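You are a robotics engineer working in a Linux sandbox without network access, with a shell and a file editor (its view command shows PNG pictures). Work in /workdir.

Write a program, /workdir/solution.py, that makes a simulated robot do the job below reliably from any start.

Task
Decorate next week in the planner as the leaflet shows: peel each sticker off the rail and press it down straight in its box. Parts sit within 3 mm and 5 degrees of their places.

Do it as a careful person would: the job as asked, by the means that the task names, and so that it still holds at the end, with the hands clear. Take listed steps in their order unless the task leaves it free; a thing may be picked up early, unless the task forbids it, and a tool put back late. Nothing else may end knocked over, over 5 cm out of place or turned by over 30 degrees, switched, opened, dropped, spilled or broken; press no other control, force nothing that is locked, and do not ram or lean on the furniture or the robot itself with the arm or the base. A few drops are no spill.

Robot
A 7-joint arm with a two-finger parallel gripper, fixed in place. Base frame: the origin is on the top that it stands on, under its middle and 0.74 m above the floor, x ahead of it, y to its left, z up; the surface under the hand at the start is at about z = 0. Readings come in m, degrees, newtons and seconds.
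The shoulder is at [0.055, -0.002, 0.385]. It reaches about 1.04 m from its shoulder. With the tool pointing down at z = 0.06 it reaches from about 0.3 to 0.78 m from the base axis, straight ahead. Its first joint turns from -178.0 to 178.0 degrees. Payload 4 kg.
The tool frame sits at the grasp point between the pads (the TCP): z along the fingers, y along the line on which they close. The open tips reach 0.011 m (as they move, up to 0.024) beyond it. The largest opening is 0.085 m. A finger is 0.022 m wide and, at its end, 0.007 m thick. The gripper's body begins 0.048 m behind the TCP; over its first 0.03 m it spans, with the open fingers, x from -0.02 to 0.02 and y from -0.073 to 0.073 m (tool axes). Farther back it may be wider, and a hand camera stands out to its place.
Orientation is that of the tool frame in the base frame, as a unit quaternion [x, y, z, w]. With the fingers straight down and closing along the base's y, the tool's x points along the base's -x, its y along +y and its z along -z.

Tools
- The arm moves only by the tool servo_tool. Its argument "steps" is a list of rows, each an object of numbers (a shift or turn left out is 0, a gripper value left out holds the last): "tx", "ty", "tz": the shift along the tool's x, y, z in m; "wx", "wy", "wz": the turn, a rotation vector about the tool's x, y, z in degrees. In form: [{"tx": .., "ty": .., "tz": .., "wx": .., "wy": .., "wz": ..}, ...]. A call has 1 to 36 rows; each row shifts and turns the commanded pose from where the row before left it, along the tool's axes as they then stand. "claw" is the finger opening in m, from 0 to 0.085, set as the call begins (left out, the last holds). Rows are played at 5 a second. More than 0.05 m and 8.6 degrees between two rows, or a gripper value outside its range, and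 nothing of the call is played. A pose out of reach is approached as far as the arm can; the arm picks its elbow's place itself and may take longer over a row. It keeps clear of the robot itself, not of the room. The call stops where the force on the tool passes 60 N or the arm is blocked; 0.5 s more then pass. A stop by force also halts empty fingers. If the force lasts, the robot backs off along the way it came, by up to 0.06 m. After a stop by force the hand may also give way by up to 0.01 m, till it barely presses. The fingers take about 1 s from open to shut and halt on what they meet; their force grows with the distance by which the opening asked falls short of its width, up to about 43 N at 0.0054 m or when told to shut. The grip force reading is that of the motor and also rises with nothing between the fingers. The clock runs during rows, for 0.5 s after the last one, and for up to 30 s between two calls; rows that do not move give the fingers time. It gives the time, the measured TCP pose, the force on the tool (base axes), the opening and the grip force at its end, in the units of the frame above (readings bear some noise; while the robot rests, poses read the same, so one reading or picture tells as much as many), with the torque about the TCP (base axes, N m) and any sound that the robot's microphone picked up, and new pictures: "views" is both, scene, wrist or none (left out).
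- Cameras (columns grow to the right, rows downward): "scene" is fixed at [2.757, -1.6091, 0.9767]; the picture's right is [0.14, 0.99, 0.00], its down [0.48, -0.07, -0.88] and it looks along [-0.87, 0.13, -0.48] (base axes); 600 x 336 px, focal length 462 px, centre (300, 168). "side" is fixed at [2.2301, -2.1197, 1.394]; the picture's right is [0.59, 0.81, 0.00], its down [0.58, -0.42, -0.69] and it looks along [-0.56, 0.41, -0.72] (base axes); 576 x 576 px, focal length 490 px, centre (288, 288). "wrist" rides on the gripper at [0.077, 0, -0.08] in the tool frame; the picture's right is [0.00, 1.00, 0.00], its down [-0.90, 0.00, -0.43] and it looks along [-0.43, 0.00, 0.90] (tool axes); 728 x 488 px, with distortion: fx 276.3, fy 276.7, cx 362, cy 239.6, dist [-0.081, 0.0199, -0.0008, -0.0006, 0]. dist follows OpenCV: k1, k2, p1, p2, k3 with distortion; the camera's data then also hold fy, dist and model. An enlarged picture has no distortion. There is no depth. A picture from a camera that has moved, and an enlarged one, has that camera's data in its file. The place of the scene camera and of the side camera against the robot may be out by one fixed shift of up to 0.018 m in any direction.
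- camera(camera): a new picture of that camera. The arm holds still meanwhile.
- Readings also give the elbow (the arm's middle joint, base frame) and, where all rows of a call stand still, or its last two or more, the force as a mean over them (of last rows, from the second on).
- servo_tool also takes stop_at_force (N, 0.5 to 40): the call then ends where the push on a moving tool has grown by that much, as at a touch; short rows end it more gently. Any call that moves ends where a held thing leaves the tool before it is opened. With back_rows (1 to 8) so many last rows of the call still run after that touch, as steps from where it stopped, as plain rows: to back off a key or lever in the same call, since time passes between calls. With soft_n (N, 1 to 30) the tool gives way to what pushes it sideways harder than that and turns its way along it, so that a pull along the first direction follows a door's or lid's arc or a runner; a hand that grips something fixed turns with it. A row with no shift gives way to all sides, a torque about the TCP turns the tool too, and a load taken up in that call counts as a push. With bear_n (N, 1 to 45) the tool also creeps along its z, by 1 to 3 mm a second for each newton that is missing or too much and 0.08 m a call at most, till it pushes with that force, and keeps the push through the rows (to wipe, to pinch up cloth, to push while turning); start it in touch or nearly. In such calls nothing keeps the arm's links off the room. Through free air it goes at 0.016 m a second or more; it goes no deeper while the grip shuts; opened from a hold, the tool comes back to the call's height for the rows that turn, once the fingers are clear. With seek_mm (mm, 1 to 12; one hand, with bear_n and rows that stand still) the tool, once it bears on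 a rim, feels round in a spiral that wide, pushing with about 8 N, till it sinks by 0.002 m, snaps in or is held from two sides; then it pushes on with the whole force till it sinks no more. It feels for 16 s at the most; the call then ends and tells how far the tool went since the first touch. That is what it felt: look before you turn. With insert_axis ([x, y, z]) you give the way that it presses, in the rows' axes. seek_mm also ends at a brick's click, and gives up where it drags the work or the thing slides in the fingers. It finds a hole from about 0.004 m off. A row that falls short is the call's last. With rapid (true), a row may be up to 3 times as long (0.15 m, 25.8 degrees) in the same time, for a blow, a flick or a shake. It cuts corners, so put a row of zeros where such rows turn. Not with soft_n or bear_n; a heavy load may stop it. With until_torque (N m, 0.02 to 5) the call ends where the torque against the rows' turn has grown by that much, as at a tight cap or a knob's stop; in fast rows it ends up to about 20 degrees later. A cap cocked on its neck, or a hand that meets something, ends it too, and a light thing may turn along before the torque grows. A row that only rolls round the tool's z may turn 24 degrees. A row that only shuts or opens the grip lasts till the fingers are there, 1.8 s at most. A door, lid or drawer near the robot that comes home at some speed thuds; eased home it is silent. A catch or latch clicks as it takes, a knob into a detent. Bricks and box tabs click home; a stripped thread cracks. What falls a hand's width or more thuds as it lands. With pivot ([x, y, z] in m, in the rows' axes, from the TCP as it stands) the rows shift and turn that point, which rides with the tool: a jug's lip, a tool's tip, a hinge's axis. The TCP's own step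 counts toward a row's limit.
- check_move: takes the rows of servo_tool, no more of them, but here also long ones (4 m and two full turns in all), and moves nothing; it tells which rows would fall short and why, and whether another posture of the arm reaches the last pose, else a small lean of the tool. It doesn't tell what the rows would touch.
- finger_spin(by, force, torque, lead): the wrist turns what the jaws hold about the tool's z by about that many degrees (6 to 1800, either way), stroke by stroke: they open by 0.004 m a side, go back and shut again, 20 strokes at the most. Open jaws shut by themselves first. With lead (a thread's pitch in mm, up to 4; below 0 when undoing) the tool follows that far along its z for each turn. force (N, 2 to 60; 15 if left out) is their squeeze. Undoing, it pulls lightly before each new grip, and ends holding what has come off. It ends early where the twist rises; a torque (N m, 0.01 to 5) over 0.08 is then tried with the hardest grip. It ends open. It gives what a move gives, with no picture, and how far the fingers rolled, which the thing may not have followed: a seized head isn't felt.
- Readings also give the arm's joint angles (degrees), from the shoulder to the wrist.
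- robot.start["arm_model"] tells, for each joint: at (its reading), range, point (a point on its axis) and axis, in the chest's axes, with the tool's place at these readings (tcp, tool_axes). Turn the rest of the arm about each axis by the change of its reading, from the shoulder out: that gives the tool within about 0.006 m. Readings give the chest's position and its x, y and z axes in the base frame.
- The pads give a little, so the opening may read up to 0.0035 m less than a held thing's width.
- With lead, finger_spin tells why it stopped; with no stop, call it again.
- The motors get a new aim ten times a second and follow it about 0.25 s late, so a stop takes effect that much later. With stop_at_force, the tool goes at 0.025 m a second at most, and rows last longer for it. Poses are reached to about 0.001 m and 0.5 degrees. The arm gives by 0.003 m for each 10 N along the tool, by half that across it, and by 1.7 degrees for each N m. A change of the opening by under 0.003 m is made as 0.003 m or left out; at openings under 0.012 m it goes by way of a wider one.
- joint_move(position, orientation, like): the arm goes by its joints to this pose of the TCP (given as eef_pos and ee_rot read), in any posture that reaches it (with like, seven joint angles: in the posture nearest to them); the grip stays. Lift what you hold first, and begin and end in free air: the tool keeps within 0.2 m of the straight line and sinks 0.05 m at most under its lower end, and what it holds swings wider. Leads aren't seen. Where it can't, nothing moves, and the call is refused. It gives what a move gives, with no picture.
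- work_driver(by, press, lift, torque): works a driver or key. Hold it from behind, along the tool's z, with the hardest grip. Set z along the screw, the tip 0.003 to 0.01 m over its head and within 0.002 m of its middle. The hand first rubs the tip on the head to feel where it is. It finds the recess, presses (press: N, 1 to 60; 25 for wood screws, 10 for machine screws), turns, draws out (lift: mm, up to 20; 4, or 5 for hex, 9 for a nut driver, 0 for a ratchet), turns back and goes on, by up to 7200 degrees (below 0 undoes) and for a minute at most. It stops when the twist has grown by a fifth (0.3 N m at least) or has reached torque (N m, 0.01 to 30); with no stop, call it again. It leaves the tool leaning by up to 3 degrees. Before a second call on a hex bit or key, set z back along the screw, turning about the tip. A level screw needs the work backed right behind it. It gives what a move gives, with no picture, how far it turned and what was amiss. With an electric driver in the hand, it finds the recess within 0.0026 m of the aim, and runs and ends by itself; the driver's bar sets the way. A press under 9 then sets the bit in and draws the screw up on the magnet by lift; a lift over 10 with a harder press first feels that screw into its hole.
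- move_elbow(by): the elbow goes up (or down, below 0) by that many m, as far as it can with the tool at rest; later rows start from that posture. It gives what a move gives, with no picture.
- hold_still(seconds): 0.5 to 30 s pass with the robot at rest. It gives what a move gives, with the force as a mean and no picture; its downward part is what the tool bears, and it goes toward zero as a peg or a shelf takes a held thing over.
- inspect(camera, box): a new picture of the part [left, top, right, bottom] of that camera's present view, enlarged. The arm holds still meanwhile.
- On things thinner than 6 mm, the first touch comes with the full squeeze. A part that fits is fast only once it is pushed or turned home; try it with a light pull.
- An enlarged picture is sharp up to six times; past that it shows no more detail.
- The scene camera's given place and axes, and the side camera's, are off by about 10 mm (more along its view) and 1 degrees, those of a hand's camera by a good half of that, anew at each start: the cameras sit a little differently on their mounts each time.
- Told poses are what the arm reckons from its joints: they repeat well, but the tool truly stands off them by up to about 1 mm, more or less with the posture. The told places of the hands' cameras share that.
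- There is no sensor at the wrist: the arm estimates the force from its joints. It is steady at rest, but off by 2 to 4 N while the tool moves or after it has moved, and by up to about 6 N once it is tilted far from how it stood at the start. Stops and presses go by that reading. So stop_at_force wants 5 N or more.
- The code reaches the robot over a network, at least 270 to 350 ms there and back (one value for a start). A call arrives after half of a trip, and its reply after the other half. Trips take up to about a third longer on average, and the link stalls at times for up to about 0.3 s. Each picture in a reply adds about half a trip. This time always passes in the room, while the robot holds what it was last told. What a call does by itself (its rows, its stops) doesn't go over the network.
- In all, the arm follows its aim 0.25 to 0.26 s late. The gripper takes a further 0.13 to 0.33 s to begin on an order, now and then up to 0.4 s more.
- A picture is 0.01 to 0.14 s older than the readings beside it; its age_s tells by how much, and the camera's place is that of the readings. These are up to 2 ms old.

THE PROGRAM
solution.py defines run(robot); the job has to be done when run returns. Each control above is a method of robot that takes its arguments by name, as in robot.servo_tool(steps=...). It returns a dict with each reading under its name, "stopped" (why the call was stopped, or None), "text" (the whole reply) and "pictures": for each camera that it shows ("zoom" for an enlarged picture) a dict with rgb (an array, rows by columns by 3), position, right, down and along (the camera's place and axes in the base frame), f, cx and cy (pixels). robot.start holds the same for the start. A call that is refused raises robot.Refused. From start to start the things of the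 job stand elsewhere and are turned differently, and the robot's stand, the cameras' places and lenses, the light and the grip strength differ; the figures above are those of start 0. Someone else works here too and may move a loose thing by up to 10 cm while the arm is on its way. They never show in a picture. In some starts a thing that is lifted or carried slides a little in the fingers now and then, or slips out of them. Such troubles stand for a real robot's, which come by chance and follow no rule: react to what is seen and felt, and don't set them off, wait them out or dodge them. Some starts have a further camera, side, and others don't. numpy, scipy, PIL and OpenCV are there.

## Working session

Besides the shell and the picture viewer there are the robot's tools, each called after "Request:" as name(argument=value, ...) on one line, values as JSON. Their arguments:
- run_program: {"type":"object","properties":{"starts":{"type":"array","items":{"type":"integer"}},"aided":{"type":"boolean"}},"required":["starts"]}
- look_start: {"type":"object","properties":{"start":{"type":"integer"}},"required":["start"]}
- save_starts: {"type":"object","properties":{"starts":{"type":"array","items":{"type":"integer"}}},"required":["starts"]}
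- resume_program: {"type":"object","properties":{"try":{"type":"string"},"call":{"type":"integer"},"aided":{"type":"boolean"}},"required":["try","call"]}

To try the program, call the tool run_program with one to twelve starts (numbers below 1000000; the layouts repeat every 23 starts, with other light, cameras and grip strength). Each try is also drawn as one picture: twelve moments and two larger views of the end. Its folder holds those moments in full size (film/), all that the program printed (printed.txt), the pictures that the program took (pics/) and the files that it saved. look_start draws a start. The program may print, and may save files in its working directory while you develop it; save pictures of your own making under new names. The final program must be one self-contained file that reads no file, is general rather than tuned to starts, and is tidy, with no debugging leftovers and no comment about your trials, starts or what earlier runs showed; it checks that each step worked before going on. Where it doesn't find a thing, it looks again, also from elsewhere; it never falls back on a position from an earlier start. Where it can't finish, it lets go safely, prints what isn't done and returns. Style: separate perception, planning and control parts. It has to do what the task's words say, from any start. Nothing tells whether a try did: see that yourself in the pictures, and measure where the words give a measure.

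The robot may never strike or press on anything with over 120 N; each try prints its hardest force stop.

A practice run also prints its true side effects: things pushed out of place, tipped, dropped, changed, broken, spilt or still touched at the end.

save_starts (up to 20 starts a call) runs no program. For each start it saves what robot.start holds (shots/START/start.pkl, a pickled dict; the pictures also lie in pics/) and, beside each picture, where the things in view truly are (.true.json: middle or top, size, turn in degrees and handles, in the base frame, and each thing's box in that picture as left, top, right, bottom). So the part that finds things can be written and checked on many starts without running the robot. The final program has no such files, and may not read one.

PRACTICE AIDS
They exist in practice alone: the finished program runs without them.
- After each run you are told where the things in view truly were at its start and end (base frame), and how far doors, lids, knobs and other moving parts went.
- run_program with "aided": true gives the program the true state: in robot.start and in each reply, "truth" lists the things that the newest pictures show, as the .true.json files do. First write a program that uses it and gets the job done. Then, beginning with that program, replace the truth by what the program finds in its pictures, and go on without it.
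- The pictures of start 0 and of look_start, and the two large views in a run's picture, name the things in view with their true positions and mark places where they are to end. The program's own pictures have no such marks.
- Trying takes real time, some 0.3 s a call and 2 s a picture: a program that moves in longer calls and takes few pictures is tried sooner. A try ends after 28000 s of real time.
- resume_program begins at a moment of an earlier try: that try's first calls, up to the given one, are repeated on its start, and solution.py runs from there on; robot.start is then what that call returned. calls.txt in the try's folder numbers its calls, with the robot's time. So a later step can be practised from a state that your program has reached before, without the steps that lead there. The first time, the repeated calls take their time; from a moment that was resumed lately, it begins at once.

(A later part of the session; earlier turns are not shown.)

```bash
cd /workdir; cat src/h_hand.py src/i_job.py
```

```text
# ======================================================================================================
# Control
# ======================================================================================================

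class Trouble(Exception):
    """A step has not worked."""


class Hand:
    """The arm with its gripper and camera, commanded by tool poses."""

    ROWS_PER_CALL = 36
    NEAR = (0.003, 2.0)  # distance and angle within which a pose counts as reached

    def __init__(self, robot):
        self.robot, self.reading = robot, robot.start
        self.model, self.mount = ArmModel(robot.start), Mount()
        self.aim = self.pose

    @property
    def pose(self):
        return frame(Rotation.from_quat(self.reading["ee_rot"]).as_matrix(), self.reading["eef_pos"])

    @property
    def posture(self):
        return np.array(self.reading["joint angles"], float)

    @property
    def opening(self):
        return float(self.reading["finger_gap"])

    @property
    def holds(self):
        """Whether the shut fingers have a sticker between them."""
        return 0.0002 <= self.opening < 0.003

    def _play(self, poses, **options):
        """Play one row per pose; return whether the call ran to its end."""
        rows = []
        for start, end in zip([self.aim] + poses, poses):
            step = inverse(start) @ end
            values = np.r_[step[:3, 3], Rotation.from_matrix(step[:3, :3]).as_rotvec(degrees=True)]
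            rows.append(dict(zip(("tx", "ty", "tz", "wx", "wy", "wz"), values.tolist())))
        return self._take(self.robot.servo_tool(steps=rows, **options), poses[-1])

    def _take(self, reading, goal):
        """Take in a move's reply. Only a stop for a change of what is held leaves the move to be taken up again."""
        self.reading, stop = reading, reading["stopped"]
        self.aim = self.pose if stop else goal
        if stop and "left the tool" not in stop:
            raise Trouble("something is in the arm's way")
        return not stop

    def _follow(self, goals, step, **options):
        poses = subdivide(self.aim, goals, step, 7)
        for _ in range(4 + len(poses) // self.ROWS_PER_CALL):
            part, poses = poses[:self.ROWS_PER_CALL], poses[self.ROWS_PER_CALL:]
            if not self._play(part, **options):
                nearest = int(np.argmin([np.dot(apart(self.pose, pose), (1, 0.002)) for pose in part]))
                poses = subdivide(self.aim, part[min(nearest + 1, len(part) - 1):] + poses, step, 7)
            if not poses:
                return
        raise Trouble("the arm keeps stopping")

    def move(self, goals, step=0.03, **options):
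        """Go through tool poses along straight lines."""
        self._follow(goals, step, **options)
        if not within(inverse(self.pose) @ self.aim, self.NEAR):
            self._play([self.aim] * 5)
            if not within(inverse(self.pose) @ self.aim, self.NEAR):
                raise Trouble("the arm does not reach a pose")

    def press(self, goals, give):
        """Go through tool poses, the last in touch with the page, and on down till the arm gives by so much.
        The arm's spring tells a light push better than its force reading does."""
        for spare in (0.0017, 0.0037, 0.0057):
            deep = shift(z=-give - spare) @ goals[-1]
            self._follow(goals + [deep, deep] if spare < 0.002 else [deep, deep], 0.005)
            if self.pose[2, 3] - deep[2, 3] > give:
                return
        raise Trouble("the page is not felt where it should be")

    def rise(self, height):
        """Go straight up to a height, or as far toward it as the arm reaches."""
        climb = height - self.aim[2, 3]
        if climb > 0:
            self._follow([shift(z=climb) @ self.aim], 0.02)

    def travel(self, room, posture):
        """Go through free air to a posture."""
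        route = room.route(self.posture, posture)
        if route is None:
            raise Trouble("there is no free way for the arm")
        for _ in range(len(route) + 8):
            goal = self.model.forward(route[0])[0]
            try:
                reading = self.robot.joint_move(position=goal[:3, 3].tolist(), like=route[0].tolist(),
                                                orientation=Rotation.from_matrix(goal[:3, :3]).as_quat().tolist())
            except self.robot.Refused:
                route.insert(0, (self.posture + route[0]) / 2)
                continue
            if self._take(reading, goal):
                route.pop(0)
            if not route:
                return
        raise Trouble("the arm does not get along its way")

    def grip(self, opening):
        self._play([self.aim] * 3, claw=opening)

    def look(self, point=None, span=0.0):
        """A new view from the wrist camera; with a point, an enlarged one of the span around it."""
        picture = self.robot.camera(camera="wrist")["pictures"]["wrist"]
        view = View(picture, self.mount, self.pose, self.opening)
        if point is None:
            return view
        middle, half = view.pixels(np.asarray(point)), span / 2 / view.pixel_size(point)
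        box = np.clip([middle - half, middle + half], 0, view.rgb.shape[1::-1]).astype(int).ravel().tolist()
        return View(self.robot.inspect(camera="wrist", box=box)["pictures"]["zoom"], self.mount, self.pose, self.opening)


DOWN = np.array([0.0, 0.0, -1.0])


def slanted(pose, heading, slant):
    """A downward direction, slanted toward a heading in the given frame."""
    return (pose @ turn("z", heading) @ turn("y", -slant))[:3, :3] @ DOWN


class Job:
    SAFE_HEIGHT = 0.42
    GUARD_FORCE = 12.0
    SEAT_GIVE, DAB_GIVE = 0.0018, 0.006  # how far the arm gives: about 4 N and 12 N
    # Distances and angles from its box: for a sticker to be let go (try by try), what that may add, and when it is done.
    LET_GO, SETTLING, DONE = [(0.0015, 2.5), (0.0017, 2.8), (0.002, 3.2)], (0.0005, 1.0), (0.003, 5.0)

    def __init__(self, robot):
        self.hand = Hand(robot)
        self.failures = (Trouble, robot.Refused)
        self.start_pictures = robot.start["pictures"]
        self.page = self.rail = None
        self.pictured = {}  # the leaflet's faces by box
        self.on_rail, self.on_page = [], []
        self.results = {}  # by box: how far its sticker lies from it

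    @property
    def filled(self):
        return [sticker.box for sticker in self.on_page]

    def room(self, without=None):
        return Room(self.hand.model, self.page, self.rail, [sticker for sticker in self.on_rail if sticker is not without])

    def view_from(self, point, distance, direction, across=None, near=None, span=None):
        """Take the camera to see a point and look; None if the arm cannot."""
        room = self.room()
        posture = plan_view(room, self.hand.posture if near is None else near, point, distance, direction, across)
        if posture is None:
            return None
        self.hand.travel(room, posture)
        return self.hand.look() if span is None else self.hand.look(point, span)

    # -------------------------------------------------------------------------------------------- survey

    def search_spots(self):
        """Frames over which to look for the planner, the likeliest first."""
        if self.page is not None:
            return [self.page @ level(x, y, 0, yaw) for x, y, yaw in ((0, 0.04, 0), (0.1, 0, 20), (-0.1, 0, -20), (0, 0.1, 45))]
        hand, guesses = self.hand, []
        for name, picture in self.start_pictures.items():
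            view = View(picture, None, hand.model.tool, hand.opening) if name == "wrist" else View(picture)
            score, guess = guess_planner(view, (0.4, 0.0), 0.7)
            guesses.append((score - 0.2 * (name == "scene"), guess))
        around = [turn("z", heading) @ level(0.5, 0, PAGE_HEIGHT, 90) for heading in (0, -45, 45, -75, 75)]
        return [guess for _, guess in sorted(guesses, key=lambda item: -item[0])] + around

    def overlook(self):
        """Find the planner and the rail from high above."""
        spots = self.search_spots()
        self.hand.rise(self.SAFE_HEIGHT if self.page is None else 0.2)
        for spot in spots:
            view = self.view_from(spot[:3, 3], 0.5, DOWN, spot[:3, 0])
            page = view and spot_planner(view, spot[:2, 3], self.filled)
            if page is None:
                continue
            page = flattened(page, PAGE_HEIGHT if self.page is None else self.page[2, 3])
            guess = page @ RAIL_FROM_PLANNER
            rail = find_rail(view, guess)
            if rail is None:
                view = self.view_from(guess[:3, 3], 0.45, DOWN, guess[:3, 0])
                rail = view and find_rail(view, guess)
            if rail is not None:
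                self.page, self.rail = page, rail
                return
        raise Trouble("the planner and the rail are not found")

    def get_bearings(self):
        """Find the planner and the rail anew, as they may have been moved."""
        self.overlook()
        view = self.view_from(self.page[:3, 3], 0.3, DOWN, self.page[:3, 0])
        page = view and find_planner(view, self.page, self.filled)[0]
        if page is not None:
            self.page = flattened(page, self.page[2, 3])

    def calibrate_camera(self):
        """Learn how the wrist camera sits from views of the pages from several sides."""
        for _ in range(3):
            self.overlook()
            views = [self.view_from(self.page[:3, 3], 0.26, slanted(self.page, 144 * i, 25), (self.page @ turn("z", 45 * i))[:3, 0])
                     for i in range(5)]
            page = learn_mount(self.hand.mount, [view for view in views if view], self.page)
            if page is not None:
                self.page = page
                return
        raise Trouble("the views of the planner do not agree")

    def study_leaflet(self, attempt):
        """Read the leaflet; each attempt begins from another side."""
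        middle = flattened(self.rail @ shift(0, LEAFLET_BEHIND_RAIL), LEAFLET_MIDDLE_HEIGHT)
        sides = [(0.42, 90, 50), (0.5, 70, 35), (0.5, 110, 35), (0.55, 90, 20)]
        for distance, heading, slant in np.roll(sides, -attempt, 0):
            view = self.view_from(middle[:3, 3], distance, slanted(middle, heading, slant), middle[:3, 0])
            face = view and find_leaflet(view, self.rail)
            pictured = None if face is None else read_leaflet(view, face)
            if pictured:
                self.pictured = pictured
                return
        raise Trouble("the leaflet cannot be read")

    def study_rail(self):
        """Find the stickers on the rail and their boxes; return whether the two match one to one."""
        wanted = {box: face for box, face in self.pictured.items() if box not in self.filled}
        found, left = [], list(wanted)
        for x, distance in ((-0.17, 0.32), (0.17, 0.32), (0.0, 0.4), (0.26, 0.28), (-0.26, 0.28)):
            view = self.view_from(apply(self.rail, (x, 0, 0)), distance, DOWN, self.rail[:3, 0])
            for sticker in find_stickers(view, self.rail) if view else []:
                if all(apart(sticker.place, other.place)[0] > 0.02 for other in found):
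                    found.append(sticker)
            left = assign_boxes(found, wanted)
            if not left:
                break
        self.on_rail = found
        return not left and all(sticker.box for sticker in found)

    def survey(self):
        self.calibrate_camera()
        for attempt in range(3):
            self.get_bearings()
            self.study_leaflet(attempt)
            if self.study_rail():
                return

    # ------------------------------------------------------------------------------------------ one sticker

    def peel(self, sticker, tried):
        """Pinch a sticker's end and roll it off the rail; return the plan for it."""
        hand, seat = self.hand, self.rail @ sticker.place
        plan = plan_sticker(self.room(without=sticker), hand.posture, seat, self.page @ sticker.box.place,
                            plans_for(sticker.size, holds_for(sticker.size, tried)))
        if plan is None:
            raise Trouble("the arm has no way to carry it")
        hold, tilt = plan.hold, plan.pick_tilt
        view = self.view_from(seat[:3, 3], 0.2, DOWN, near=plan.posture, span=0.11)
        source, look = find_on_rail(view, self.rail, sticker) if view else (None, None)
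        if source is None:
            raise Trouble("it is not where it was on the rail")
        sticker.look = look
        before = hold.before(source, tilt)
        hand.travel(self.room(), plan.posture)
        try:
            for pose in (shift(z=0.05) @ before, before):
                hand.move([pose], 0.01, stop_at_force=self.GUARD_FORCE, claw=hold.opening(tilt))
                if not is_on_rail(hand.look(), source, sticker):
                    raise Trouble("it has moved")
            tried.append(hold)
            hand.move([hold.pose(source, tilt)], 0.005, stop_at_force=self.GUARD_FORCE)
        except self.failures:
            hand.move([shift(z=max(hand.pose[2, 3] - before[2, 3], 0)) @ before, shift(z=0.05) @ before], 0.01)
            raise
        hand.grip(0.0)
        try:
            self.roll_up(hold, source, tilt, 0.025)
        except self.failures:
            hand.rise(0.18)
        if not hand.holds:
            raise Trouble("the fingers are empty")
        self.on_rail.remove(sticker)
        return plan

    def roll_up(self, hold, place, tilt, height):
        """Roll a held sticker off what it lies on."""
        path = hold.rolling(place, tilt) + hold.seating(place, tilt)
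        self.hand.move([pose for pose in path[::-1] if pose[2, 3] > self.hand.pose[2, 3]] + [hold.hanging(place, tilt, height)], 0.006)

    def track(self, view, sticker):
        """The planner's frame in a view from near a sticker's box."""
        page = track_planner(view, self.page, self.filled + [sticker.box])
        if page is None:
            raise Trouble("the planner is not where it was")
        self.page = flattened(page, self.page[2, 3])
        return page

    def measure(self, sticker, part=everything):
        """Look how a sticker lies against its box."""
        view = self.hand.look()
        error = offset_in_box(view, self.track(view, sticker), sticker, self.filled, part)
        if error is None:
            raise Trouble("it is not seen in its box")
        return error

    def let_go(self, sticker, hold, bounds):
        """Part the fingers in two steps; return whether the sticker stays within the bounds."""
        for opening in (hold.LOOSE, hold.PARTED):
            self.hand.grip(opening)
            if not within(self.measure(sticker, hold.lying), np.add(bounds, self.SETTLING)):
                return False
        return True

    def lay(self, sticker, plan, all_bounds):
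        """Roll the held sticker into its box, and again till it lies within the bounds of that try; then draw
        the fingers off it. If it never lies well, they keep it."""
        hand, hold, tilt = self.hand, plan.hold, plan.lay_tilt
        hand.move([hold.hanging(self.page @ sticker.box.place, tilt, 0.08)], 0.045)
        self.track(hand.look(), sticker)
        place = self.page @ sticker.box.place @ inverse(hold.slack(plan.pick_tilt))
        hand.move([hold.hanging(place, tilt, 0.006)] + hold.rolling(place, tilt)[:1])
        try:
            hand.move(hold.rolling(place, tilt), 0.006)
            for bounds in all_bounds:
                hand.press(hold.seating(place, tilt), self.SEAT_GIVE)
                error = self.measure(sticker, hold.lying)
                if within(error, bounds) and self.let_go(sticker, hold, bounds):
                    break
                true_place = inverse(self.page) @ place @ inverse(error)
                hand.grip(0.0)
                hand.move(hold.seating(place, tilt)[::-1] + hold.rolling(place, tilt)[:3:-1], 0.003)
                self.track(hand.look(), sticker)
                place = self.page @ true_place
                hand.move(hold.rolling(place, tilt)[4:], 0.003)
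            else:
                raise Trouble("it does not stay in its box")
        except self.failures:
            hand.grip(0.0)
            self.roll_up(hold, place, tilt, 0.08)
            raise
        away, above = hold.leaving(place, tilt)
        hand.move([hold.pose(place, tilt), away], 0.003)
        hand.move([above])

    def put_in_box(self, sticker, plan):
        """Lay the held sticker, starting over while it is still in the fingers. The last try lets it go however it lies."""
        for attempt, all_bounds in enumerate([self.LET_GO] * 3 + [self.LET_GO + [(1.0, 180.0)]]):
            try:
                if attempt:
                    plan = self.return_to_box(sticker, plan)
                self.lay(sticker, plan, all_bounds)
            except self.failures as trouble:
                print(f"{sticker.box.name}: {trouble}")
            self.hand.grip(0.0)
            if not self.hand.holds:
                return
        raise Trouble(f"the sticker for {sticker.box.name} stays in the fingers")

    def return_to_box(self, sticker, former):
        """Find the planner anew and bring the held sticker over its box; return the plan for laying it."""
        self.get_bearings()
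        room = self.room()
        plans = [(cost, plan) for cost, plan in plans_for(sticker.size, [(0.0, former.hold)]) if plan.pick_tilt == former.pick_tilt]
        plan = plan_sticker(room, self.hand.posture, None, self.page @ sticker.box.place, plans)
        if plan is None:
            raise Trouble("the arm has no way to lay it")
        self.hand.travel(room, plan.posture)
        return plan

    def press_down(self, sticker, hold):
        """Press each piece of the lying sticker with the shut fingers, and see where it ends."""
        hand, room = self.hand, self.room()
        posture = plan_dabs(room, hand.posture, hold, self.page @ sticker.box.place)
        if posture is None:
            raise Trouble("the arm cannot press it")
        hand.travel(room, posture)
        lookout, error = hand.aim, self.measure(sticker)
        dabs = [dab_pose(lookout[:3, :3], point) for point in apply(self.page @ sticker.box.place @ error, hold.dab_points())]
        hand.move([shift(z=0.02) @ dabs[0], shift(z=0.005) @ dabs[0]])
        for last, dab in zip(dabs[:1] + dabs, dabs):
            hand.press([shift(z=0.005) @ last, shift(z=0.005) @ dab, dab], self.DAB_GIVE)
        hand.move([dabs[-1], shift(z=0.02) @ dabs[-1], lookout])
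        self.results[sticker.box] = self.measure(sticker)

    def make_fast(self, sticker, hold):
        for attempt in range(3):
            try:
                if attempt:
                    self.get_bearings()
                return self.press_down(sticker, hold)
            except self.failures as trouble:
                print(f"{sticker.box.name}: {trouble}")

    # ------------------------------------------------------------------------------------------- all stickers

    def decorate(self):
        """Do the tall stickers first, as they are in the way of the fingers that take the wide ones."""
        self.survey()
        failed, tried = dict.fromkeys(self.pictured, 0), {box: [] for box in self.pictured}
        while waiting := [sticker for sticker in self.on_rail if sticker.box and failed[sticker.box] < 4]:
            sticker = min(waiting, key=lambda sticker: failed[sticker.box] + 1.5 * (sticker.size == WIDE))
            try:
                plan = self.peel(sticker, tried[sticker.box])
            except self.failures as trouble:
                print(f"{sticker.box.name}: {trouble}")
                failed[sticker.box] += 1
                self.get_bearings()
                self.study_rail()
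                continue
            self.put_in_box(sticker, plan)
            self.on_page.append(sticker)
            self.make_fast(sticker, plan.hold)

    def stand_clear(self):
        self.hand.grip(0.04)
        self.hand.rise(0.25)

    def report(self):
        undone = [box.name for box in self.pictured if box not in self.results or not within(self.results[box], self.DONE)]
        if not self.pictured:
            print("Not done: no sticker is placed.")
        else:
            print("Not done: " + ", ".join(undone) if undone else f"Done: all {len(self.pictured)} stickers are in their boxes.")


def run(robot):
    job = Job(robot)
    for step in (job.decorate, job.stand_clear):
        try:
            step()
        except job.failures as trouble:
            print("Stopped:", trouble)
    job.report()
```

Request:
run_program(starts=[4,6,3,22,18,39,1,16], aided=true)

```text
start 4: the program ran to its end; ended at 522 s after 270 calls; force stops 0; side effects: week yellow is still touched; picture: runs/033_start4/film.png
truly, at the start (base frame, m): blue dotted sticker middle [0.348, 0.011, 0.079], turned 45.0 degrees; yellow sunflower sticker middle [0.391, 0.054, 0.079], turned 45.0 degrees; purple garland sticker middle [0.449, 0.111, 0.079], turned 45.0 degrees; green gingham sticker middle [0.506, 0.169, 0.079], turned 45.0 degrees; black night-flower sticker middle [0.549, 0.212, 0.079], turned 45.0 degrees; teal checklist sticker middle [0.592, 0.256, 0.079], turned 45.0 degrees; red pinstripe sticker middle [0.635, 0.299, 0.079], turned 45.0 degrees; orange striped sticker middle [0.694, 0.355, 0.079], turned 45.0 degrees; pink paw-print sticker middle [0.75, 0.414, 0.079], turned 45.0 degrees; brown leopard sticker middle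 [0.793, 0.457, 0.079], turned 45.0 degrees; layout leaflet middle [0.392, 0.42, 0.133], turned 31.0 degrees
truly, at the end (base frame, m): blue dotted sticker middle [0.348, 0.011, 0.079], turned 45.0 degrees; yellow sunflower sticker middle [0.614, 0.014, 0.178], turned 49.0 degrees; purple garland sticker middle [0.45, 0.111, 0.079], turned 45.0 degrees; green gingham sticker middle [0.506, 0.169, 0.079], turned 45.0 degrees; black night-flower sticker middle [0.549, 0.212, 0.079], turned 45.0 degrees; teal checklist sticker middle [0.592, 0.256, 0.079], turned 45.0 degrees; red pinstripe sticker middle [0.636, 0.299, 0.079], turned 45.0 degrees; orange striped sticker middle [0.694, 0.355, 0.079], turned 45.0 degrees; pink paw-print sticker middle [0.75, 0.414, 0.079], turned 45.0 degrees; brown leopard sticker middle [0.794, 0.457, 0.079], turned 45.0 degrees; open weekly planner middle [0.697, 0.108, 0.024], turned 49.0 degrees; sticker board middle [0.658, 0.149, 0.04], turned 45.0 degrees
Not done: NOTES row 1, MON row 2, TUE row 1, WED row 3, THU row 2, FRI row 1, SAT row 3, SUN row 2, MON-TUE strip, SAT-SUN strip

start 6: the program ran to its end; ended at 804 s after 457 calls; force stops 0; side effects: none; picture: runs/033_start6/film.png
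truly, at the start (base frame, m): blue dotted sticker middle [0.104, -0.238, 0.079], turned 0.0 degrees; yellow sunflower sticker middle [0.165, -0.238, 0.079], turned 0.0 degrees; purple garland sticker middle [0.246, -0.24, 0.079], turned 0.0 degrees; green gingham sticker middle [0.327, -0.238, 0.079], turned 0.0 degrees; black night-flower sticker middle [0.388, -0.238, 0.079], turned 0.0 degrees; teal checklist sticker middle [0.449, -0.238, 0.079], turned 0.0 degrees; red pinstripe sticker middle [0.51, -0.238, 0.079], turned 0.0 degrees; orange striped sticker middle [0.592, -0.24, 0.079], turned 0.0 degrees; pink paw-print sticker middle [0.673, -0.238, 0.079], turned 0.0 degrees; brown leopard sticker middle [0.734, -0.238, 0.079], turned 0.0 degrees; sticker board middle [0.42, -0.36, 0.04], turned 0.0 degrees; open weekly planner middle [0.42, -0.402, 0.024], turned 0.0 degrees; layout leaflet middle [0.462, 0.019, 0.133], turned 12.0 degrees
truly, at the end (base frame, m): blue dotted sticker middle [0.104, -0.239, 0.079], turned 0.0 degrees; yellow sunflower sticker middle [0.293, -0.434, 0.02], turned 11.0 degrees; purple garland sticker middle [0.246, -0.24, 0.079], turned 0.0 degrees; green gingham sticker middle [0.328, -0.239, 0.079], turned 0.0 degrees; black night-flower sticker middle [0.389, -0.239, 0.079], turned 0.0 degrees; teal checklist sticker middle [0.45, -0.239, 0.079], turned 0.0 degrees; red pinstripe sticker middle [0.511, -0.239, 0.079], turned 0.0 degrees; orange striped sticker middle [0.592, -0.24, 0.079], turned 0.0 degrees; pink paw-print sticker middle [0.673, -0.239, 0.079], turned 0.0 degrees; brown leopard sticker middle [0.734, -0.239, 0.079], turned 0.0 degrees; open weekly planner middle [0.421, -0.441, 0.024], turned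 10.0 degrees; sticker board middle [0.42, -0.361, 0.04], turned 0.0 degrees
Not done: NOTES row 1, MON row 2, TUE row 1, WED row 3, THU row 2, FRI row 1, SAT row 3, SUN row 2, MON-TUE strip, SAT-SUN strip

start 3: the program ran to its end; ended at 815 s after 435 calls; force stops 0; side effects: week brown is still touched; picture: runs/033_start3/film.png
truly, at the start (base frame, m): blue dotted sticker middle [0.846, 0.238, 0.079], turned -180.0 degrees; yellow sunflower sticker middle [0.785, 0.238, 0.079], turned -180.0 degrees; purple garland sticker middle [0.704, 0.239, 0.079], turned -180.0 degrees; green gingham sticker middle [0.623, 0.238, 0.079], turned -180.0 degrees; black night-flower sticker middle [0.562, 0.238, 0.079], turned -180.0 degrees; teal checklist sticker middle [0.501, 0.238, 0.079], turned -180.0 degrees; red pinstripe sticker middle [0.44, 0.238, 0.079], turned -180.0 degrees; orange striped sticker middle [0.358, 0.239, 0.079], turned -180.0 degrees; pink paw-print sticker middle [0.277, 0.238, 0.079], turned -180.0 degrees; brown leopard sticker middle [0.216, 0.238, 0.079], turned -180.0 degrees; open weekly planner middle [0.53, 0.402, 0.024], turned -180.0 degrees; sticker board middle [0.53, 0.36, 0.04], turned -180.0 degrees; layout leaflet middle [0.479, 0.057, 0.133], turned 175.0 degrees
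truly, at the end (base frame, m): blue dotted sticker middle [0.846, 0.238, 0.079], turned 180.0 degrees; yellow sunflower sticker middle [0.785, 0.238, 0.079], turned 180.0 degrees; purple garland sticker middle [0.704, 0.24, 0.079], turned 180.0 degrees; green gingham sticker middle [0.623, 0.238, 0.079], turned 180.0 degrees; black night-flower sticker middle [0.562, 0.238, 0.079], turned 180.0 degrees; teal checklist sticker middle [0.501, 0.238, 0.079], turned 180.0 degrees; red pinstripe sticker middle [0.365, 0.433, 0.02], turned 174.0 degrees; orange striped sticker middle [0.358, 0.24, 0.079], turned 180.0 degrees; brown leopard sticker middle [0.604, 0.352, 0.222], turned 177.0 degrees; sticker board middle [0.53, 0.36, 0.04], turned 180.0 degrees; open weekly planner middle [0.529, 0.428, 0.024], turned 174.0 degrees; layout leaflet middle [0.479, 0.057, 0.133], turned 175.0 degrees
Not done: NOTES row 1, MON row 2, TUE row 1, WED row 3, THU row 2, FRI row 1, SAT row 3, SUN row 2, MON-TUE strip, SAT-SUN strip

start 22: the program ran to its end; ended at 780 s after 433 calls; force stops 0; side effects: week red is still touched; picture: runs/033_start22/film.png
truly, at the start (base frame, m): blue dotted sticker middle [0.767, -0.43, 0.079], turned 135.0 degrees; yellow sunflower sticker middle [0.724, -0.386, 0.079], turned 135.0 degrees; purple garland sticker middle [0.667, -0.328, 0.079], turned 135.0 degrees; green gingham sticker middle [0.609, -0.272, 0.079], turned 135.0 degrees; black night-flower sticker middle [0.566, -0.228, 0.079], turned 135.0 degrees; teal checklist sticker middle [0.522, -0.185, 0.079], turned 135.0 degrees; red pinstripe sticker middle [0.479, -0.142, 0.079], turned 135.0 degrees; orange striped sticker middle [0.423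, -0.084, 0.079], turned 135.0 degrees; pink paw-print sticker middle [0.364, -0.027, 0.079], turned 135.0 degrees; brown leopard sticker middle [0.321, 0.016, 0.079], turned 135.0 degrees; layout leaflet middle [0.449, -0.482, 0.133], turned 148.0 degrees; sticker board middle [0.629, -0.12, 0.04], turned 135.0 degrees; open weekly planner middle [0.659, -0.09, 0.024], turned 135.0 degrees
truly, at the end (base frame, m): blue dotted sticker middle [0.767, -0.429, 0.079], turned 135.0 degrees; yellow sunflower sticker middle [0.724, -0.386, 0.079], turned 135.0 degrees; purple garland sticker middle [0.668, -0.328, 0.079], turned 135.0 degrees; teal checklist sticker middle [0.523, -0.185, 0.079], turned 135.0 degrees; red pinstripe sticker middle [0.565, 0.052, 0.211], turned 132.0 degrees; orange striped sticker middle [0.423, -0.084, 0.079], turned 135.0 degrees; pink paw-print sticker middle [0.365, -0.027, 0.079], turned 135.0 degrees; brown leopard sticker middle [0.322, 0.016, 0.079], turned 135.0 degrees; open weekly planner middle [0.67, -0.075, 0.024], turned 130.0 degrees; sticker board middle [0.63, -0.12, 0.04], turned 135.0 degrees
Not done: NOTES row 1, MON row 2, TUE row 1, WED row 3, THU row 2, FRI row 1, SAT row 3, SUN row 2, MON-TUE strip, SAT-SUN strip

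start 18: the program ran to its end; ended at 813 s after 441 calls; force stops 0; side effects: week yellow is still touched; picture: runs/033_start18/film.png
truly, at the start (base frame, m): blue dotted sticker middle [-0.006, 0.294, 0.079], turned 45.0 degrees; yellow sunflower sticker middle [0.038, 0.337, 0.079], turned 45.0 degrees; purple garland sticker middle [0.096, 0.394, 0.079], turned 45.0 degrees; green gingham sticker middle [0.152, 0.452, 0.079], turned 45.0 degrees; black night-flower sticker middle [0.196, 0.495, 0.079], turned 45.0 degrees; teal checklist sticker middle [0.239, 0.538, 0.079], turned 45.0 degrees; red pinstripe sticker middle [0.282, 0.582, 0.079], turned 45.0 degrees; orange striped sticker middle [0.34, 0.638, 0.079], turned 45.0 degrees; pink paw-print sticker middle [0.397, 0.696, 0.079], turned 45.0 degrees; brown leopard sticker middle [0.44, 0.74, 0.079], turned 45.0 degrees; layout leaflet middle [0.105, 0.652, 0.133], turned 48.0 degrees; sticker board middle [0.304, 0.431, 0.04], turned 45.0 degrees
truly, at the end (base frame, m): blue dotted sticker middle [-0.005, 0.294, 0.079], turned 45.0 degrees; yellow sunflower sticker middle [0.287, 0.275, 0.206], turned 55.0 degrees; purple garland sticker middle [0.096, 0.394, 0.079], turned 45.0 degrees; green gingham sticker middle [0.153, 0.452, 0.079], turned 45.0 degrees; black night-flower sticker middle [0.196, 0.495, 0.079], turned 45.0 degrees; teal checklist sticker middle [0.239, 0.539, 0.079], turned 45.0 degrees; red pinstripe sticker middle [0.282, 0.582, 0.079], turned 45.0 degrees; orange striped sticker middle [0.34, 0.638, 0.079], turned 45.0 degrees; pink paw-print sticker middle [0.397, 0.697, 0.079], turned 45.0 degrees; brown leopard sticker middle [0.44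, 0.74, 0.079], turned 45.0 degrees; open weekly planner middle [0.354, 0.379, 0.024], turned 53.0 degrees; sticker board middle [0.304, 0.432, 0.04], turned 45.0 degrees; layout leaflet middle [0.105, 0.652, 0.133], turned 48.0 degrees
Not done: NOTES row 1, MON row 2, TUE row 1, WED row 3, THU row 2, FRI row 1, SAT row 3, SUN row 2, MON-TUE strip, SAT-SUN strip

start 39: the program ran to its end; ended at 389 s after 200 calls; force stops 0; side effects: week yellow is still touched; picture: runs/033_start39/film.png
truly, at the start (base frame, m): blue dotted sticker middle [0.204, 0.212, 0.079], turned 0.0 degrees; yellow sunflower sticker middle [0.265, 0.212, 0.079], turned 0.0 degrees; purple garland sticker middle [0.346, 0.21, 0.079], turned 0.0 degrees; green gingham sticker middle [0.428, 0.212, 0.079], turned 0.0 degrees; black night-flower sticker middle [0.489, 0.212, 0.079], turned 0.0 degrees; teal checklist sticker middle [0.55, 0.212, 0.079], turned 0.0 degrees; red pinstripe sticker middle [0.611, 0.212, 0.079], turned 0.0 degrees; orange striped sticker middle [0.692, 0.21, 0.079], turned 0.0 degrees; pink paw-print sticker middle [0.773, 0.212, 0.079], turned 0.0 degrees; brown leopard sticker middle [0.834, 0.212, 0.079], turned 0.0 degrees; layout leaflet middle [0.4, 0.465, 0.133], turned -12.0 degrees; sticker board middle [0.52, 0.09, 0.04], turned 0.0 degrees; open weekly planner middle [0.52, 0.048, 0.024], turned 0.0 degrees
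truly, at the end (base frame, m): blue dotted sticker middle [0.204, 0.212, 0.079], turned 0.0 degrees; yellow sunflower sticker middle [0.397, 0.022, 0.208], turned 5.0 degrees; purple garland sticker middle [0.346, 0.21, 0.079], turned 0.0 degrees; green gingham sticker middle [0.428, 0.212, 0.079], turned 0.0 degrees; black night-flower sticker middle [0.489, 0.212, 0.079], turned 0.0 degrees; teal checklist sticker middle [0.55, 0.212, 0.079], turned 0.0 degrees; red pinstripe sticker middle [0.611, 0.212, 0.079], turned 0.0 degrees; orange striped sticker middle [0.692, 0.21, 0.079], turned 0.0 degrees; pink paw-print sticker middle [0.773, 0.212, 0.079], turned 0.0 degrees; brown leopard sticker middle [0.834, 0.212, 0.079], turned 0.0 degrees; open weekly planner middle [0.519, 0.038, 0.024], turned 3.0 degrees; sticker board middle [0.52, 0.09, 0.04], turned 0.0 degrees
Not done: NOTES row 1, MON row 2, TUE row 1, WED row 3, THU row 2, FRI row 1, SAT row 3, SUN row 2, MON-TUE strip, SAT-SUN strip

start 1: the program ran to its end; ended at 200 s after 90 calls; force stops 0; side effects: week teal is still touched; picture: runs/033_start1/film.png
truly, at the start (base frame, m): blue dotted sticker middle [0.846, 0.238, 0.079], turned -180.0 degrees; yellow sunflower sticker middle [0.785, 0.238, 0.079], turned -180.0 degrees; purple garland sticker middle [0.704, 0.239, 0.079], turned -180.0 degrees; green gingham sticker middle [0.623, 0.238, 0.079], turned -180.0 degrees; black night-flower sticker middle [0.562, 0.238, 0.079], turned -180.0 degrees; teal checklist sticker middle [0.501, 0.238, 0.079], turned -180.0 degrees; red pinstripe sticker middle [0.44, 0.238, 0.079], turned -180.0 degrees; orange striped sticker middle [0.358, 0.239, 0.079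], turned -180.0 degrees; pink paw-print sticker middle [0.277, 0.238, 0.079], turned -180.0 degrees; brown leopard sticker middle [0.216, 0.238, 0.079], turned -180.0 degrees; sticker board middle [0.53, 0.36, 0.04], turned -180.0 degrees; open weekly planner middle [0.53, 0.402, 0.024], turned -180.0 degrees; layout leaflet middle [0.471, -0.022, 0.133], turned -163.0 degrees
truly, at the end (base frame, m): blue dotted sticker middle [0.846, 0.238, 0.079], turned 180.0 degrees; yellow sunflower sticker middle [0.785, 0.238, 0.079], turned 180.0 degrees; purple garland sticker middle [0.704, 0.239, 0.079], turned 180.0 degrees; green gingham sticker middle [0.623, 0.238, 0.079], turned 180.0 degrees; black night-flower sticker middle [0.562, 0.238, 0.079], turned 180.0 degrees; teal checklist sticker middle [0.692, 0.352, 0.209], turned 165.0 degrees; red pinstripe sticker middle [0.365, 0.384, 0.02], turned 174.0 degrees; orange striped sticker middle [0.358, 0.239, 0.079], turned 180.0 degrees; brown leopard sticker middle [0.216, 0.238, 0.079], turned 180.0 degrees; sticker board middle [0.53, 0.36, 0.04], turned 180.0 degrees; open weekly planner middle [0.53, 0.404, 0.024], turned 180.0 degrees
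Not done: NOTES row 1, MON row 2, TUE row 1, WED row 3, THU row 2, FRI row 1, SAT row 3, SUN row 2, MON-TUE strip, SAT-SUN strip

start 16: the program ran to its end; ended at 755 s after 402 calls; force stops 0; side effects: none; picture: runs/033_start16/film.png
truly, at the start (base frame, m): blue dotted sticker middle [0.204, 0.212, 0.079], turned 0.0 degrees; yellow sunflower sticker middle [0.265, 0.212, 0.079], turned 0.0 degrees; purple garland sticker middle [0.346, 0.21, 0.079], turned 0.0 degrees; green gingham sticker middle [0.428, 0.212, 0.079], turned 0.0 degrees; black night-flower sticker middle [0.489, 0.212, 0.079], turned 0.0 degrees; teal checklist sticker middle [0.55, 0.212, 0.079], turned 0.0 degrees; red pinstripe sticker middle [0.611, 0.212, 0.079], turned 0.0 degrees; orange striped sticker middle [0.692, 0.21, 0.079], turned 0.0 degrees; pink paw-print sticker middle [0.773, 0.212, 0.079], turned 0.0 degrees; brown leopard sticker middle [0.834, 0.212, 0.079], turned 0.0 degrees; layout leaflet middle [0.4, 0.465, 0.133], turned -12.0 degrees; sticker board middle [0.52, 0.09, 0.04], turned 0.0 degrees; open weekly planner middle [0.52, 0.048, 0.024], turned 0.0 degrees
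truly, at the end (base frame, m): blue dotted sticker middle [0.204, 0.212, 0.079], turned 0.0 degrees; yellow sunflower sticker middle [0.392, 0.002, 0.021], turned 4.0 degrees; purple garland sticker middle [0.346, 0.21, 0.079], turned 0.0 degrees; green gingham sticker middle [0.428, 0.212, 0.079], turned 0.0 degrees; black night-flower sticker middle [0.489, 0.212, 0.079], turned 0.0 degrees; teal checklist sticker middle [0.55, 0.212, 0.079], turned 0.0 degrees; red pinstripe sticker middle [0.611, 0.212, 0.079], turned 0.0 degrees; orange striped sticker middle [0.692, 0.21, 0.079], turned 0.0 degrees; pink paw-print sticker middle [0.773, 0.212, 0.079], turned 0.0 degrees; brown leopard sticker middle [0.834, 0.211, 0.079], turned 0.0 degrees; open weekly planner middle [0.517, 0.009, 0.024], turned 11.0 degrees; sticker board middle [0.52, 0.09, 0.04], turned 0.0 degrees
Not done: NOTES row 1, MON row 2, TUE row 1, WED row 3, THU row 2, FRI row 1, SAT row 3, SUN row 2, MON-TUE strip, SAT-SUN strip
```

```bash
cd /workdir; python3 dev/t56.py 033; cat dev/t56.py; for s in 1 4 39; do echo == $s; grep -v TRUE runs/033_start$s/log.txt | tail -25 | cut -c1-200; done
```

```text
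_start1 [60 133s] TROUBLE gone
_start1 [86 191s] TROUBLE the planner is not where it was
start16 [398 748s] TROUBLE turned
_start3 [273 507s] TROUBLE gone
_start3 [362 676s] TROUBLE gone
_start3 [431 806s] TROUBLE it is not seen in its box
start39 [196 380s] TROUBLE the planner is not where it was
_start6 [453 798s] TROUBLE gone
A 63 bad 2 dz [-4.3  -1.4   0.46] t0 [0. 0. 3.] t1>5: 0.17 dy5 [-1.4 -1.   0. ]
     4:191 2.8 -0.7 4.0 [1.4] [1.0] False
     6:59 -0.3 -3.2 6.0 [2.0] [1.0] False
H 58 bad 1 dz [-4.5  -4.15 -0.57] t0 [0. 0. 2.] t1>5: 0.28 dy5 [-1.4  -1.   -0.67]
     6:387 -0.6 1.4 7.0 [3.0] [11.0] False
L 56 bad 7 dz [-2.7  -1.55  0.3 ] t0 [0.  1.  5.5] t1>5: 0.57 dy5 [-1.4  -0.35  1.  ]
     16:68 0.3 -0.2 1.0 [1.0] [13.0] False
     3:50 -0.2 -0.2 0.0 [1.0] [13.0] False
     3:109 -2.3 0.4 0.0 [1.0] [8.0] False
     3:314 0.2 -0.2 0.0 [1.0] [9.0] False
     3:411 -1.5 0.2 0.0 [1.0] [10.0] False
     6:171 0.2 -0.1 0.0 [1.0] [13.0] False
     6:380 -0.3 -0.1 5.0 [1.1] [14.0] False
LL 56 bad 5 dz [-2.7  -1.45  1.4 ] t0 [0.  0.5 7.5] t1>5: 0.50 dy5 [-1.  -0.7  0. ]
     1:57 -0.0 0.0 0.0 [7.0] [0.0] False
     16:82 -0.9 0.2 0.0 [1.0] [11.0] False
     16:245 -1.2 0.2 2.0 [1.0] [11.0] False
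     18:338 -1.3 0.5 0.0 [1.4] [14.0] False
     6:96 -2.0 0.3 0.0 [1.0] [8.0] False
P 57 bad 3 dz [-4.3  -1.4   0.68] t0 [0. 0. 0.] t1>5: 0.05 dy5 [-2.04 -1.    0.  ]
     16:159 -4.1 -0.1 0.0 [1.9] [0.0] False
     16:374 -4.1 -0.2 0.0 [1.0] [0.0] False
     16:383 -4.2 -0.2 0.0 [1.8] [1.0] False
import glob,re,sys,collections
import numpy as np
R=collections.defaultdict(list)
for d in sorted(glob.glob('/workdir/runs/%s*'%sys.argv[1])):
    first=False
    for l in open(d+'/log.txt'):
        if '=====' in l: first=True
        if 'TROUBLE' in l: print(d[-7:],l.strip()[:80])
        m=re.search(r'\[(\d+).*TRIAL (\S+) dz (\S+) z1 (\S+) t0 (\S+) d (.*)',l)
        if m:
            o=[x for x in m[6].split() if x!='unseen']; dy=[float(x.split('/')[0]) for x in o]; t=[float(x.split('/')[1]) for x in o]
            R[m[2]].append((d[-2:].strip('t')+':'+m[1]+('F' if first else ''),float(m[3]),float(m[4]),float(m[5]),dy,t,'unseen' in m[6])); first=False
for v,rs in sorted(R.items()):
    bad=[r for r in rs if r[4][-1]>0.7 or r[4][-1]<-5]
    print(v,len(rs),'bad',len(bad),'dz',np.percentile([r[1] for r in rs],[10,50,90]),'t0',np.percentile([r[3] for r in rs],[10,50,90]),'t1>5: %.2f'%np.mean([r[5][0]>5 for r in rs]),'dy5',np.percentile([r[4][0] for r in rs],[10,50,90]))
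    for r in bad: print('    ',*r)
== 1
[32 80s] still True 0.90 1431
[35 89s] peeled gap 0.0004
[41 98s] seat0 0.97 (-0.2 -0.2 0.0 | -0.4) a690 T(1.3 5.5 7.6 | 0.1) t0 pg (0.4 0.4 -0.0 | -0.0) 0.96 lag 3.8 
[43 101s] TRIAL A dz 0.3 z1 -1.4 t0 0 d -1.0/0
[48 110s] seat0 0.98 (-0.0 2.0 0.0 | 0.4) a614 T(1.6 7.8 7.3 | 0.6) t0 pg (0.5 -3.3 0.3 | -0.5) 0.94 lag 2.1 
[50 113s] TRIAL P dz -1.4 z1 -2.7 t0 0 d -2.0/0
[55 124s] seat0 0.98 (-0.3 2.0 0.0 | 0.0) a608 T(0.9 4.4 5.5 | -0.4) t0 pg (-0.2 0.5 0.1 | 0.0) 0.88 lag 3.5 
[57 127s] TRIAL LL dz -0.0 z1 0.0 t0 0 d 7.0/0
[60 133s] TROUBLE gone
[65 146s] guess 0.92 (531.1 400.0 20.0 | 0.0)
[65 146s]  planner (531.8 405.3 20.9 | 179.4) 137
[65 146s] spot (531.8 405.3 20.9 | 179.4) true (530.0 404.0 20.0 | 179.0)
[65 146s] rail at (-2.8 2.0 0.0 | 0.4) 0.78
[67 151s]  planner (531.9 405.5 20.5 | 179.4) 140
[67 151s] plan 0/-30 side -1 tilts 35/68 [  61.   67.    0.   75. -128.  -81.  105.]
[67 151s] ===== teal real 317
[67 151s] plan 0/-30 side -1 tilts 35/68 [  61.   67.    0.   75. -128.  -81.  105.]
[72 162s] on rail (1.0 1.0 0.0 | 0.3)
[75 168s] still True 0.97 601
[77 171s] still True 0.95 1061
[80 180s] peeled gap 0.0004
[85 191s] TEXT servo_tool out of reach, approached as far as the arm can: row 13 (row 13: joint 4, 5 at its end (1 is at the shoulder); short by 0.005 m and 0.0 degrees)
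[86 191s] track None 0.86
[86 191s] TROUBLE the planner is not where it was
[90 200s] end real 423
== 4
[196 387s] seat0 0.96 (0.8 1.0 0.0 | -0.4) a820 T(0.4 6.0 4.3 | -0.4) t0 pg (-0.4 -0.4 0.3 | 0.0) 0.91 lag 6.3 
[198 390s] TRIAL L dz 2.8 z1 0.2 t0 0 d -1.4/0
[203 401s] seat0 0.95 (-1.5 2.5 0.0 | -0.8) a772 T(-1.5 7.0 4.5 | -0.4) t1 pg (-0.2 -0.2 0.1 | -0.0) 0.93 lag 6.0 
[205 404s] TRIAL LL dz 2.5 z1 -2.6 t0 1 d -1.4/0
[210 414s] seat1 0.96 (-0.2 -1.5 0.0 | 0.4) a840 T(-0.6 5.3 5.6 | 0.5) t0 pg (0.4 0.2 0.0 | 0.1) 0.96 lag 6.0 
[212 418s] TRIAL A dz 2.5 z1 -1.2 t0 0 d -1.4/0
[217 428s] track (0.0 -5.7 0.0 | 0.9) 0.94
[217 428s] seat0 0.94 (-0.0 2.2 0.0 | -0.8) a658 T(-0.5 9.6 6.5 | -1.3) t0 pg (0.0 -5.7 0.0 | 0.9) 0.94 lag 5.5 
[219 431s] TRIAL H dz -1.2 z1 -2.3 t0 0 d -1.4/1
[225 442s] seat0 0.96 (0.2 1.2 0.0 | -0.4) a683 T(0.1 8.4 6.4 | -0.5) t0 pg (0.0 -0.9 0.2 | 0.2) 0.94 lag 2.6 
[227 445s] TRIAL P dz -2.9 z1 -2.1 t0 0 d -1.4/0
[232 455s] seat0 0.95 (0.0 2.0 0.0 | -0.4) a675 T(-0.6 8.9 6.4 | -0.5) t0 pg (0.0 0.2 0.2 | -0.0) 0.95 lag 6.2 
[234 458s] TRIAL H dz -0.5 z1 -2.3 t0 0 d -0.7/0
[240 470s] seat0 0.96 (1.0 -0.3 0.0 | -0.4) a712 T(0.7 6.6 6.6 | -0.6) t0 pg (-0.1 -0.6 0.0 | 0.1) 0.93 lag 2.1 
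[242 472s] TRIAL A dz -3.4 z1 -0.3 t0 0 d 0.0/6
[247 483s] seat0 0.93 (0.2 2.5 0.0 | 0.4) a675 T(0.3 7.9 5.3 | 0.4) t0 pg (-0.3 -0.5 0.3 | -0.1) 0.93 lag 4.8 
[249 486s] TRIAL L dz 1.3 z1 0.0 t0 0 d -0.7/0
[254 495s] seat0 0.96 (1.5 0.5 0.0 | -0.4) a734 T(1.7 7.5 6.4 | -0.6) t0 pg (0.1 0.3 0.2 | 0.0) 0.93 lag 4.3 
[256 498s] TRIAL P dz 0.8 z1 -5.1 t0 0 d -1.4/1
[260 507s] TEXT servo_tool out of reach, approached as far as the arm can: row 6 (row 6: joint 4, 6 at its end (1 is at the shoulder); short by 0.004 m and 0.0 degrees)
[261 507s] seat0 0.68 (-3.2 -0.2 0.0 | -2.4) a684 T(0.4 5.9 11.2 | -0.8) t31 pg (-0.2 -1.1 0.4 | 0.2) 0.83 lag 14.8 
[263 510s] TRIAL LL dz 11.3 z1 0.2 t0 31 d -0.8/28
[266 514s] REFUSED servo_tool the rows must be a list of 1 to 36 entries
[270 522s] TEXT servo_tool out of reach, approached as far as the arm can: row 4 (row 4: joint 6 at its end (1 is at the shoulder); short by 0.02 m and 1.0 degrees)
[270 522s] end real 1868
== 39
[109 225s] seat0 0.92 (0.9 5.5 0.0 | 0.4) a391 T(1.3 11.0 6.8 | -1.8) t0 pg (-0.8 -5.1 0.3 | 0.9) 0.91 lag 2.8 
[111 228s] TRIAL P dz -4.7 z1 -0.1 t0 0 d 0.0/0
[117 240s] seat0 0.95 (-1.0 -0.2 0.0 | -1.2) a310 T(0.3 3.6 6.0 | -1.9) t8 pg (-0.2 -0.6 0.2 | 0.1) 0.63 lag 2.6 
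[119 243s] TRIAL LL dz -2.9 z1 0.4 t0 8 d -1.0/20
[125 254s] seat0 0.95 (0.1 2.5 0.0 | -1.2) a383 T(1.2 6.5 5.9 | -0.9) t0 pg (0.2 0.1 0.2 | 0.0) 0.87 lag 2.8 
[127 257s] TRIAL L dz -2.7 z1 0.5 t0 0 d 0.0/2
[133 268s] seat0 0.95 (-0.8 2.7 0.0 | 0.4) a463 T(0.2 8.1 6.8 | 0.1) t0 pg (0.0 -0.6 0.3 | 0.1) 0.92 lag 2.4 
[135 271s] TRIAL A dz -3.1 z1 -0.2 t0 0 d -1.0/0
[140 280s] seat0 0.97 (-0.5 1.2 0.0 | -0.4) a531 T(0.2 7.0 7.0 | 0.1) t0 pg (-0.1 0.1 0.1 | 0.0) 0.96 lag 2.4 
[142 283s] TRIAL P dz -1.1 z1 -3.3 t0 0 d 0.0/0
[147 294s] seat0 0.94 (-0.2 1.0 0.0 | -0.4) a367 T(1.2 4.7 4.9 | 0.1) t0 pg (-0.0 0.2 0.3 | -0.0) 0.59 lag 3.2 
[149 297s] TRIAL LL dz -0.3 z1 0.0 t0 0 d -1.0/0
[154 306s] seat0 0.96 (0.0 0.5 0.0 | -0.4) a501 T(1.2 4.8 5.9 | 0.1) t0 pg (-0.0 -0.0 0.2 | 0.0) 0.91 lag 3.5 
[156 309s] TRIAL L dz -0.0 z1 -0.1 t0 0 d -1.0/0
[162 320s] seat0 0.97 (0.2 -1.0 0.0 | -0.4) a606 T(1.2 5.4 6.9 | 0.0) t0 pg (0.0 -0.6 0.3 | 0.1) 0.93 lag 2.6 
[164 323s] TRIAL A dz -2.9 z1 -0.5 t0 0 d -1.0/2
[171 336s] seat0 0.97 (-0.8 0.5 0.0 | 0.4) a556 T(0.4 5.7 7.0 | 0.9) t0 pg (-0.2 -0.3 0.1 | 0.1) 0.95 lag 5.9 
[173 339s] TRIAL H dz -4.8 z1 1.2 t0 0 d -1.0/5
[179 350s] seat0 0.96 (-0.2 1.5 0.0 | -0.4) a448 T(0.6 5.4 6.0 | -0.5) t1 pg (-0.3 -2.7 0.1 | 0.5) 0.87 lag 2.6 
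[181 354s] TRIAL L dz -2.9 z1 0.5 t0 1 d 0.0/4
[188 366s] seat0 0.96 (0.8 2.2 0.0 | 0.8) a533 T(1.4 7.5 7.1 | 0.5) t0 pg (0.3 -0.2 -0.0 | -0.0) 0.95 lag 3.1 
[190 369s] TRIAL A dz -4.4 z1 1.0 t0 0 d -1.0/4
[196 380s] track None 0.61
[196 380s] TROUBLE the planner is not where it was
[200 389s] end real 1219
```

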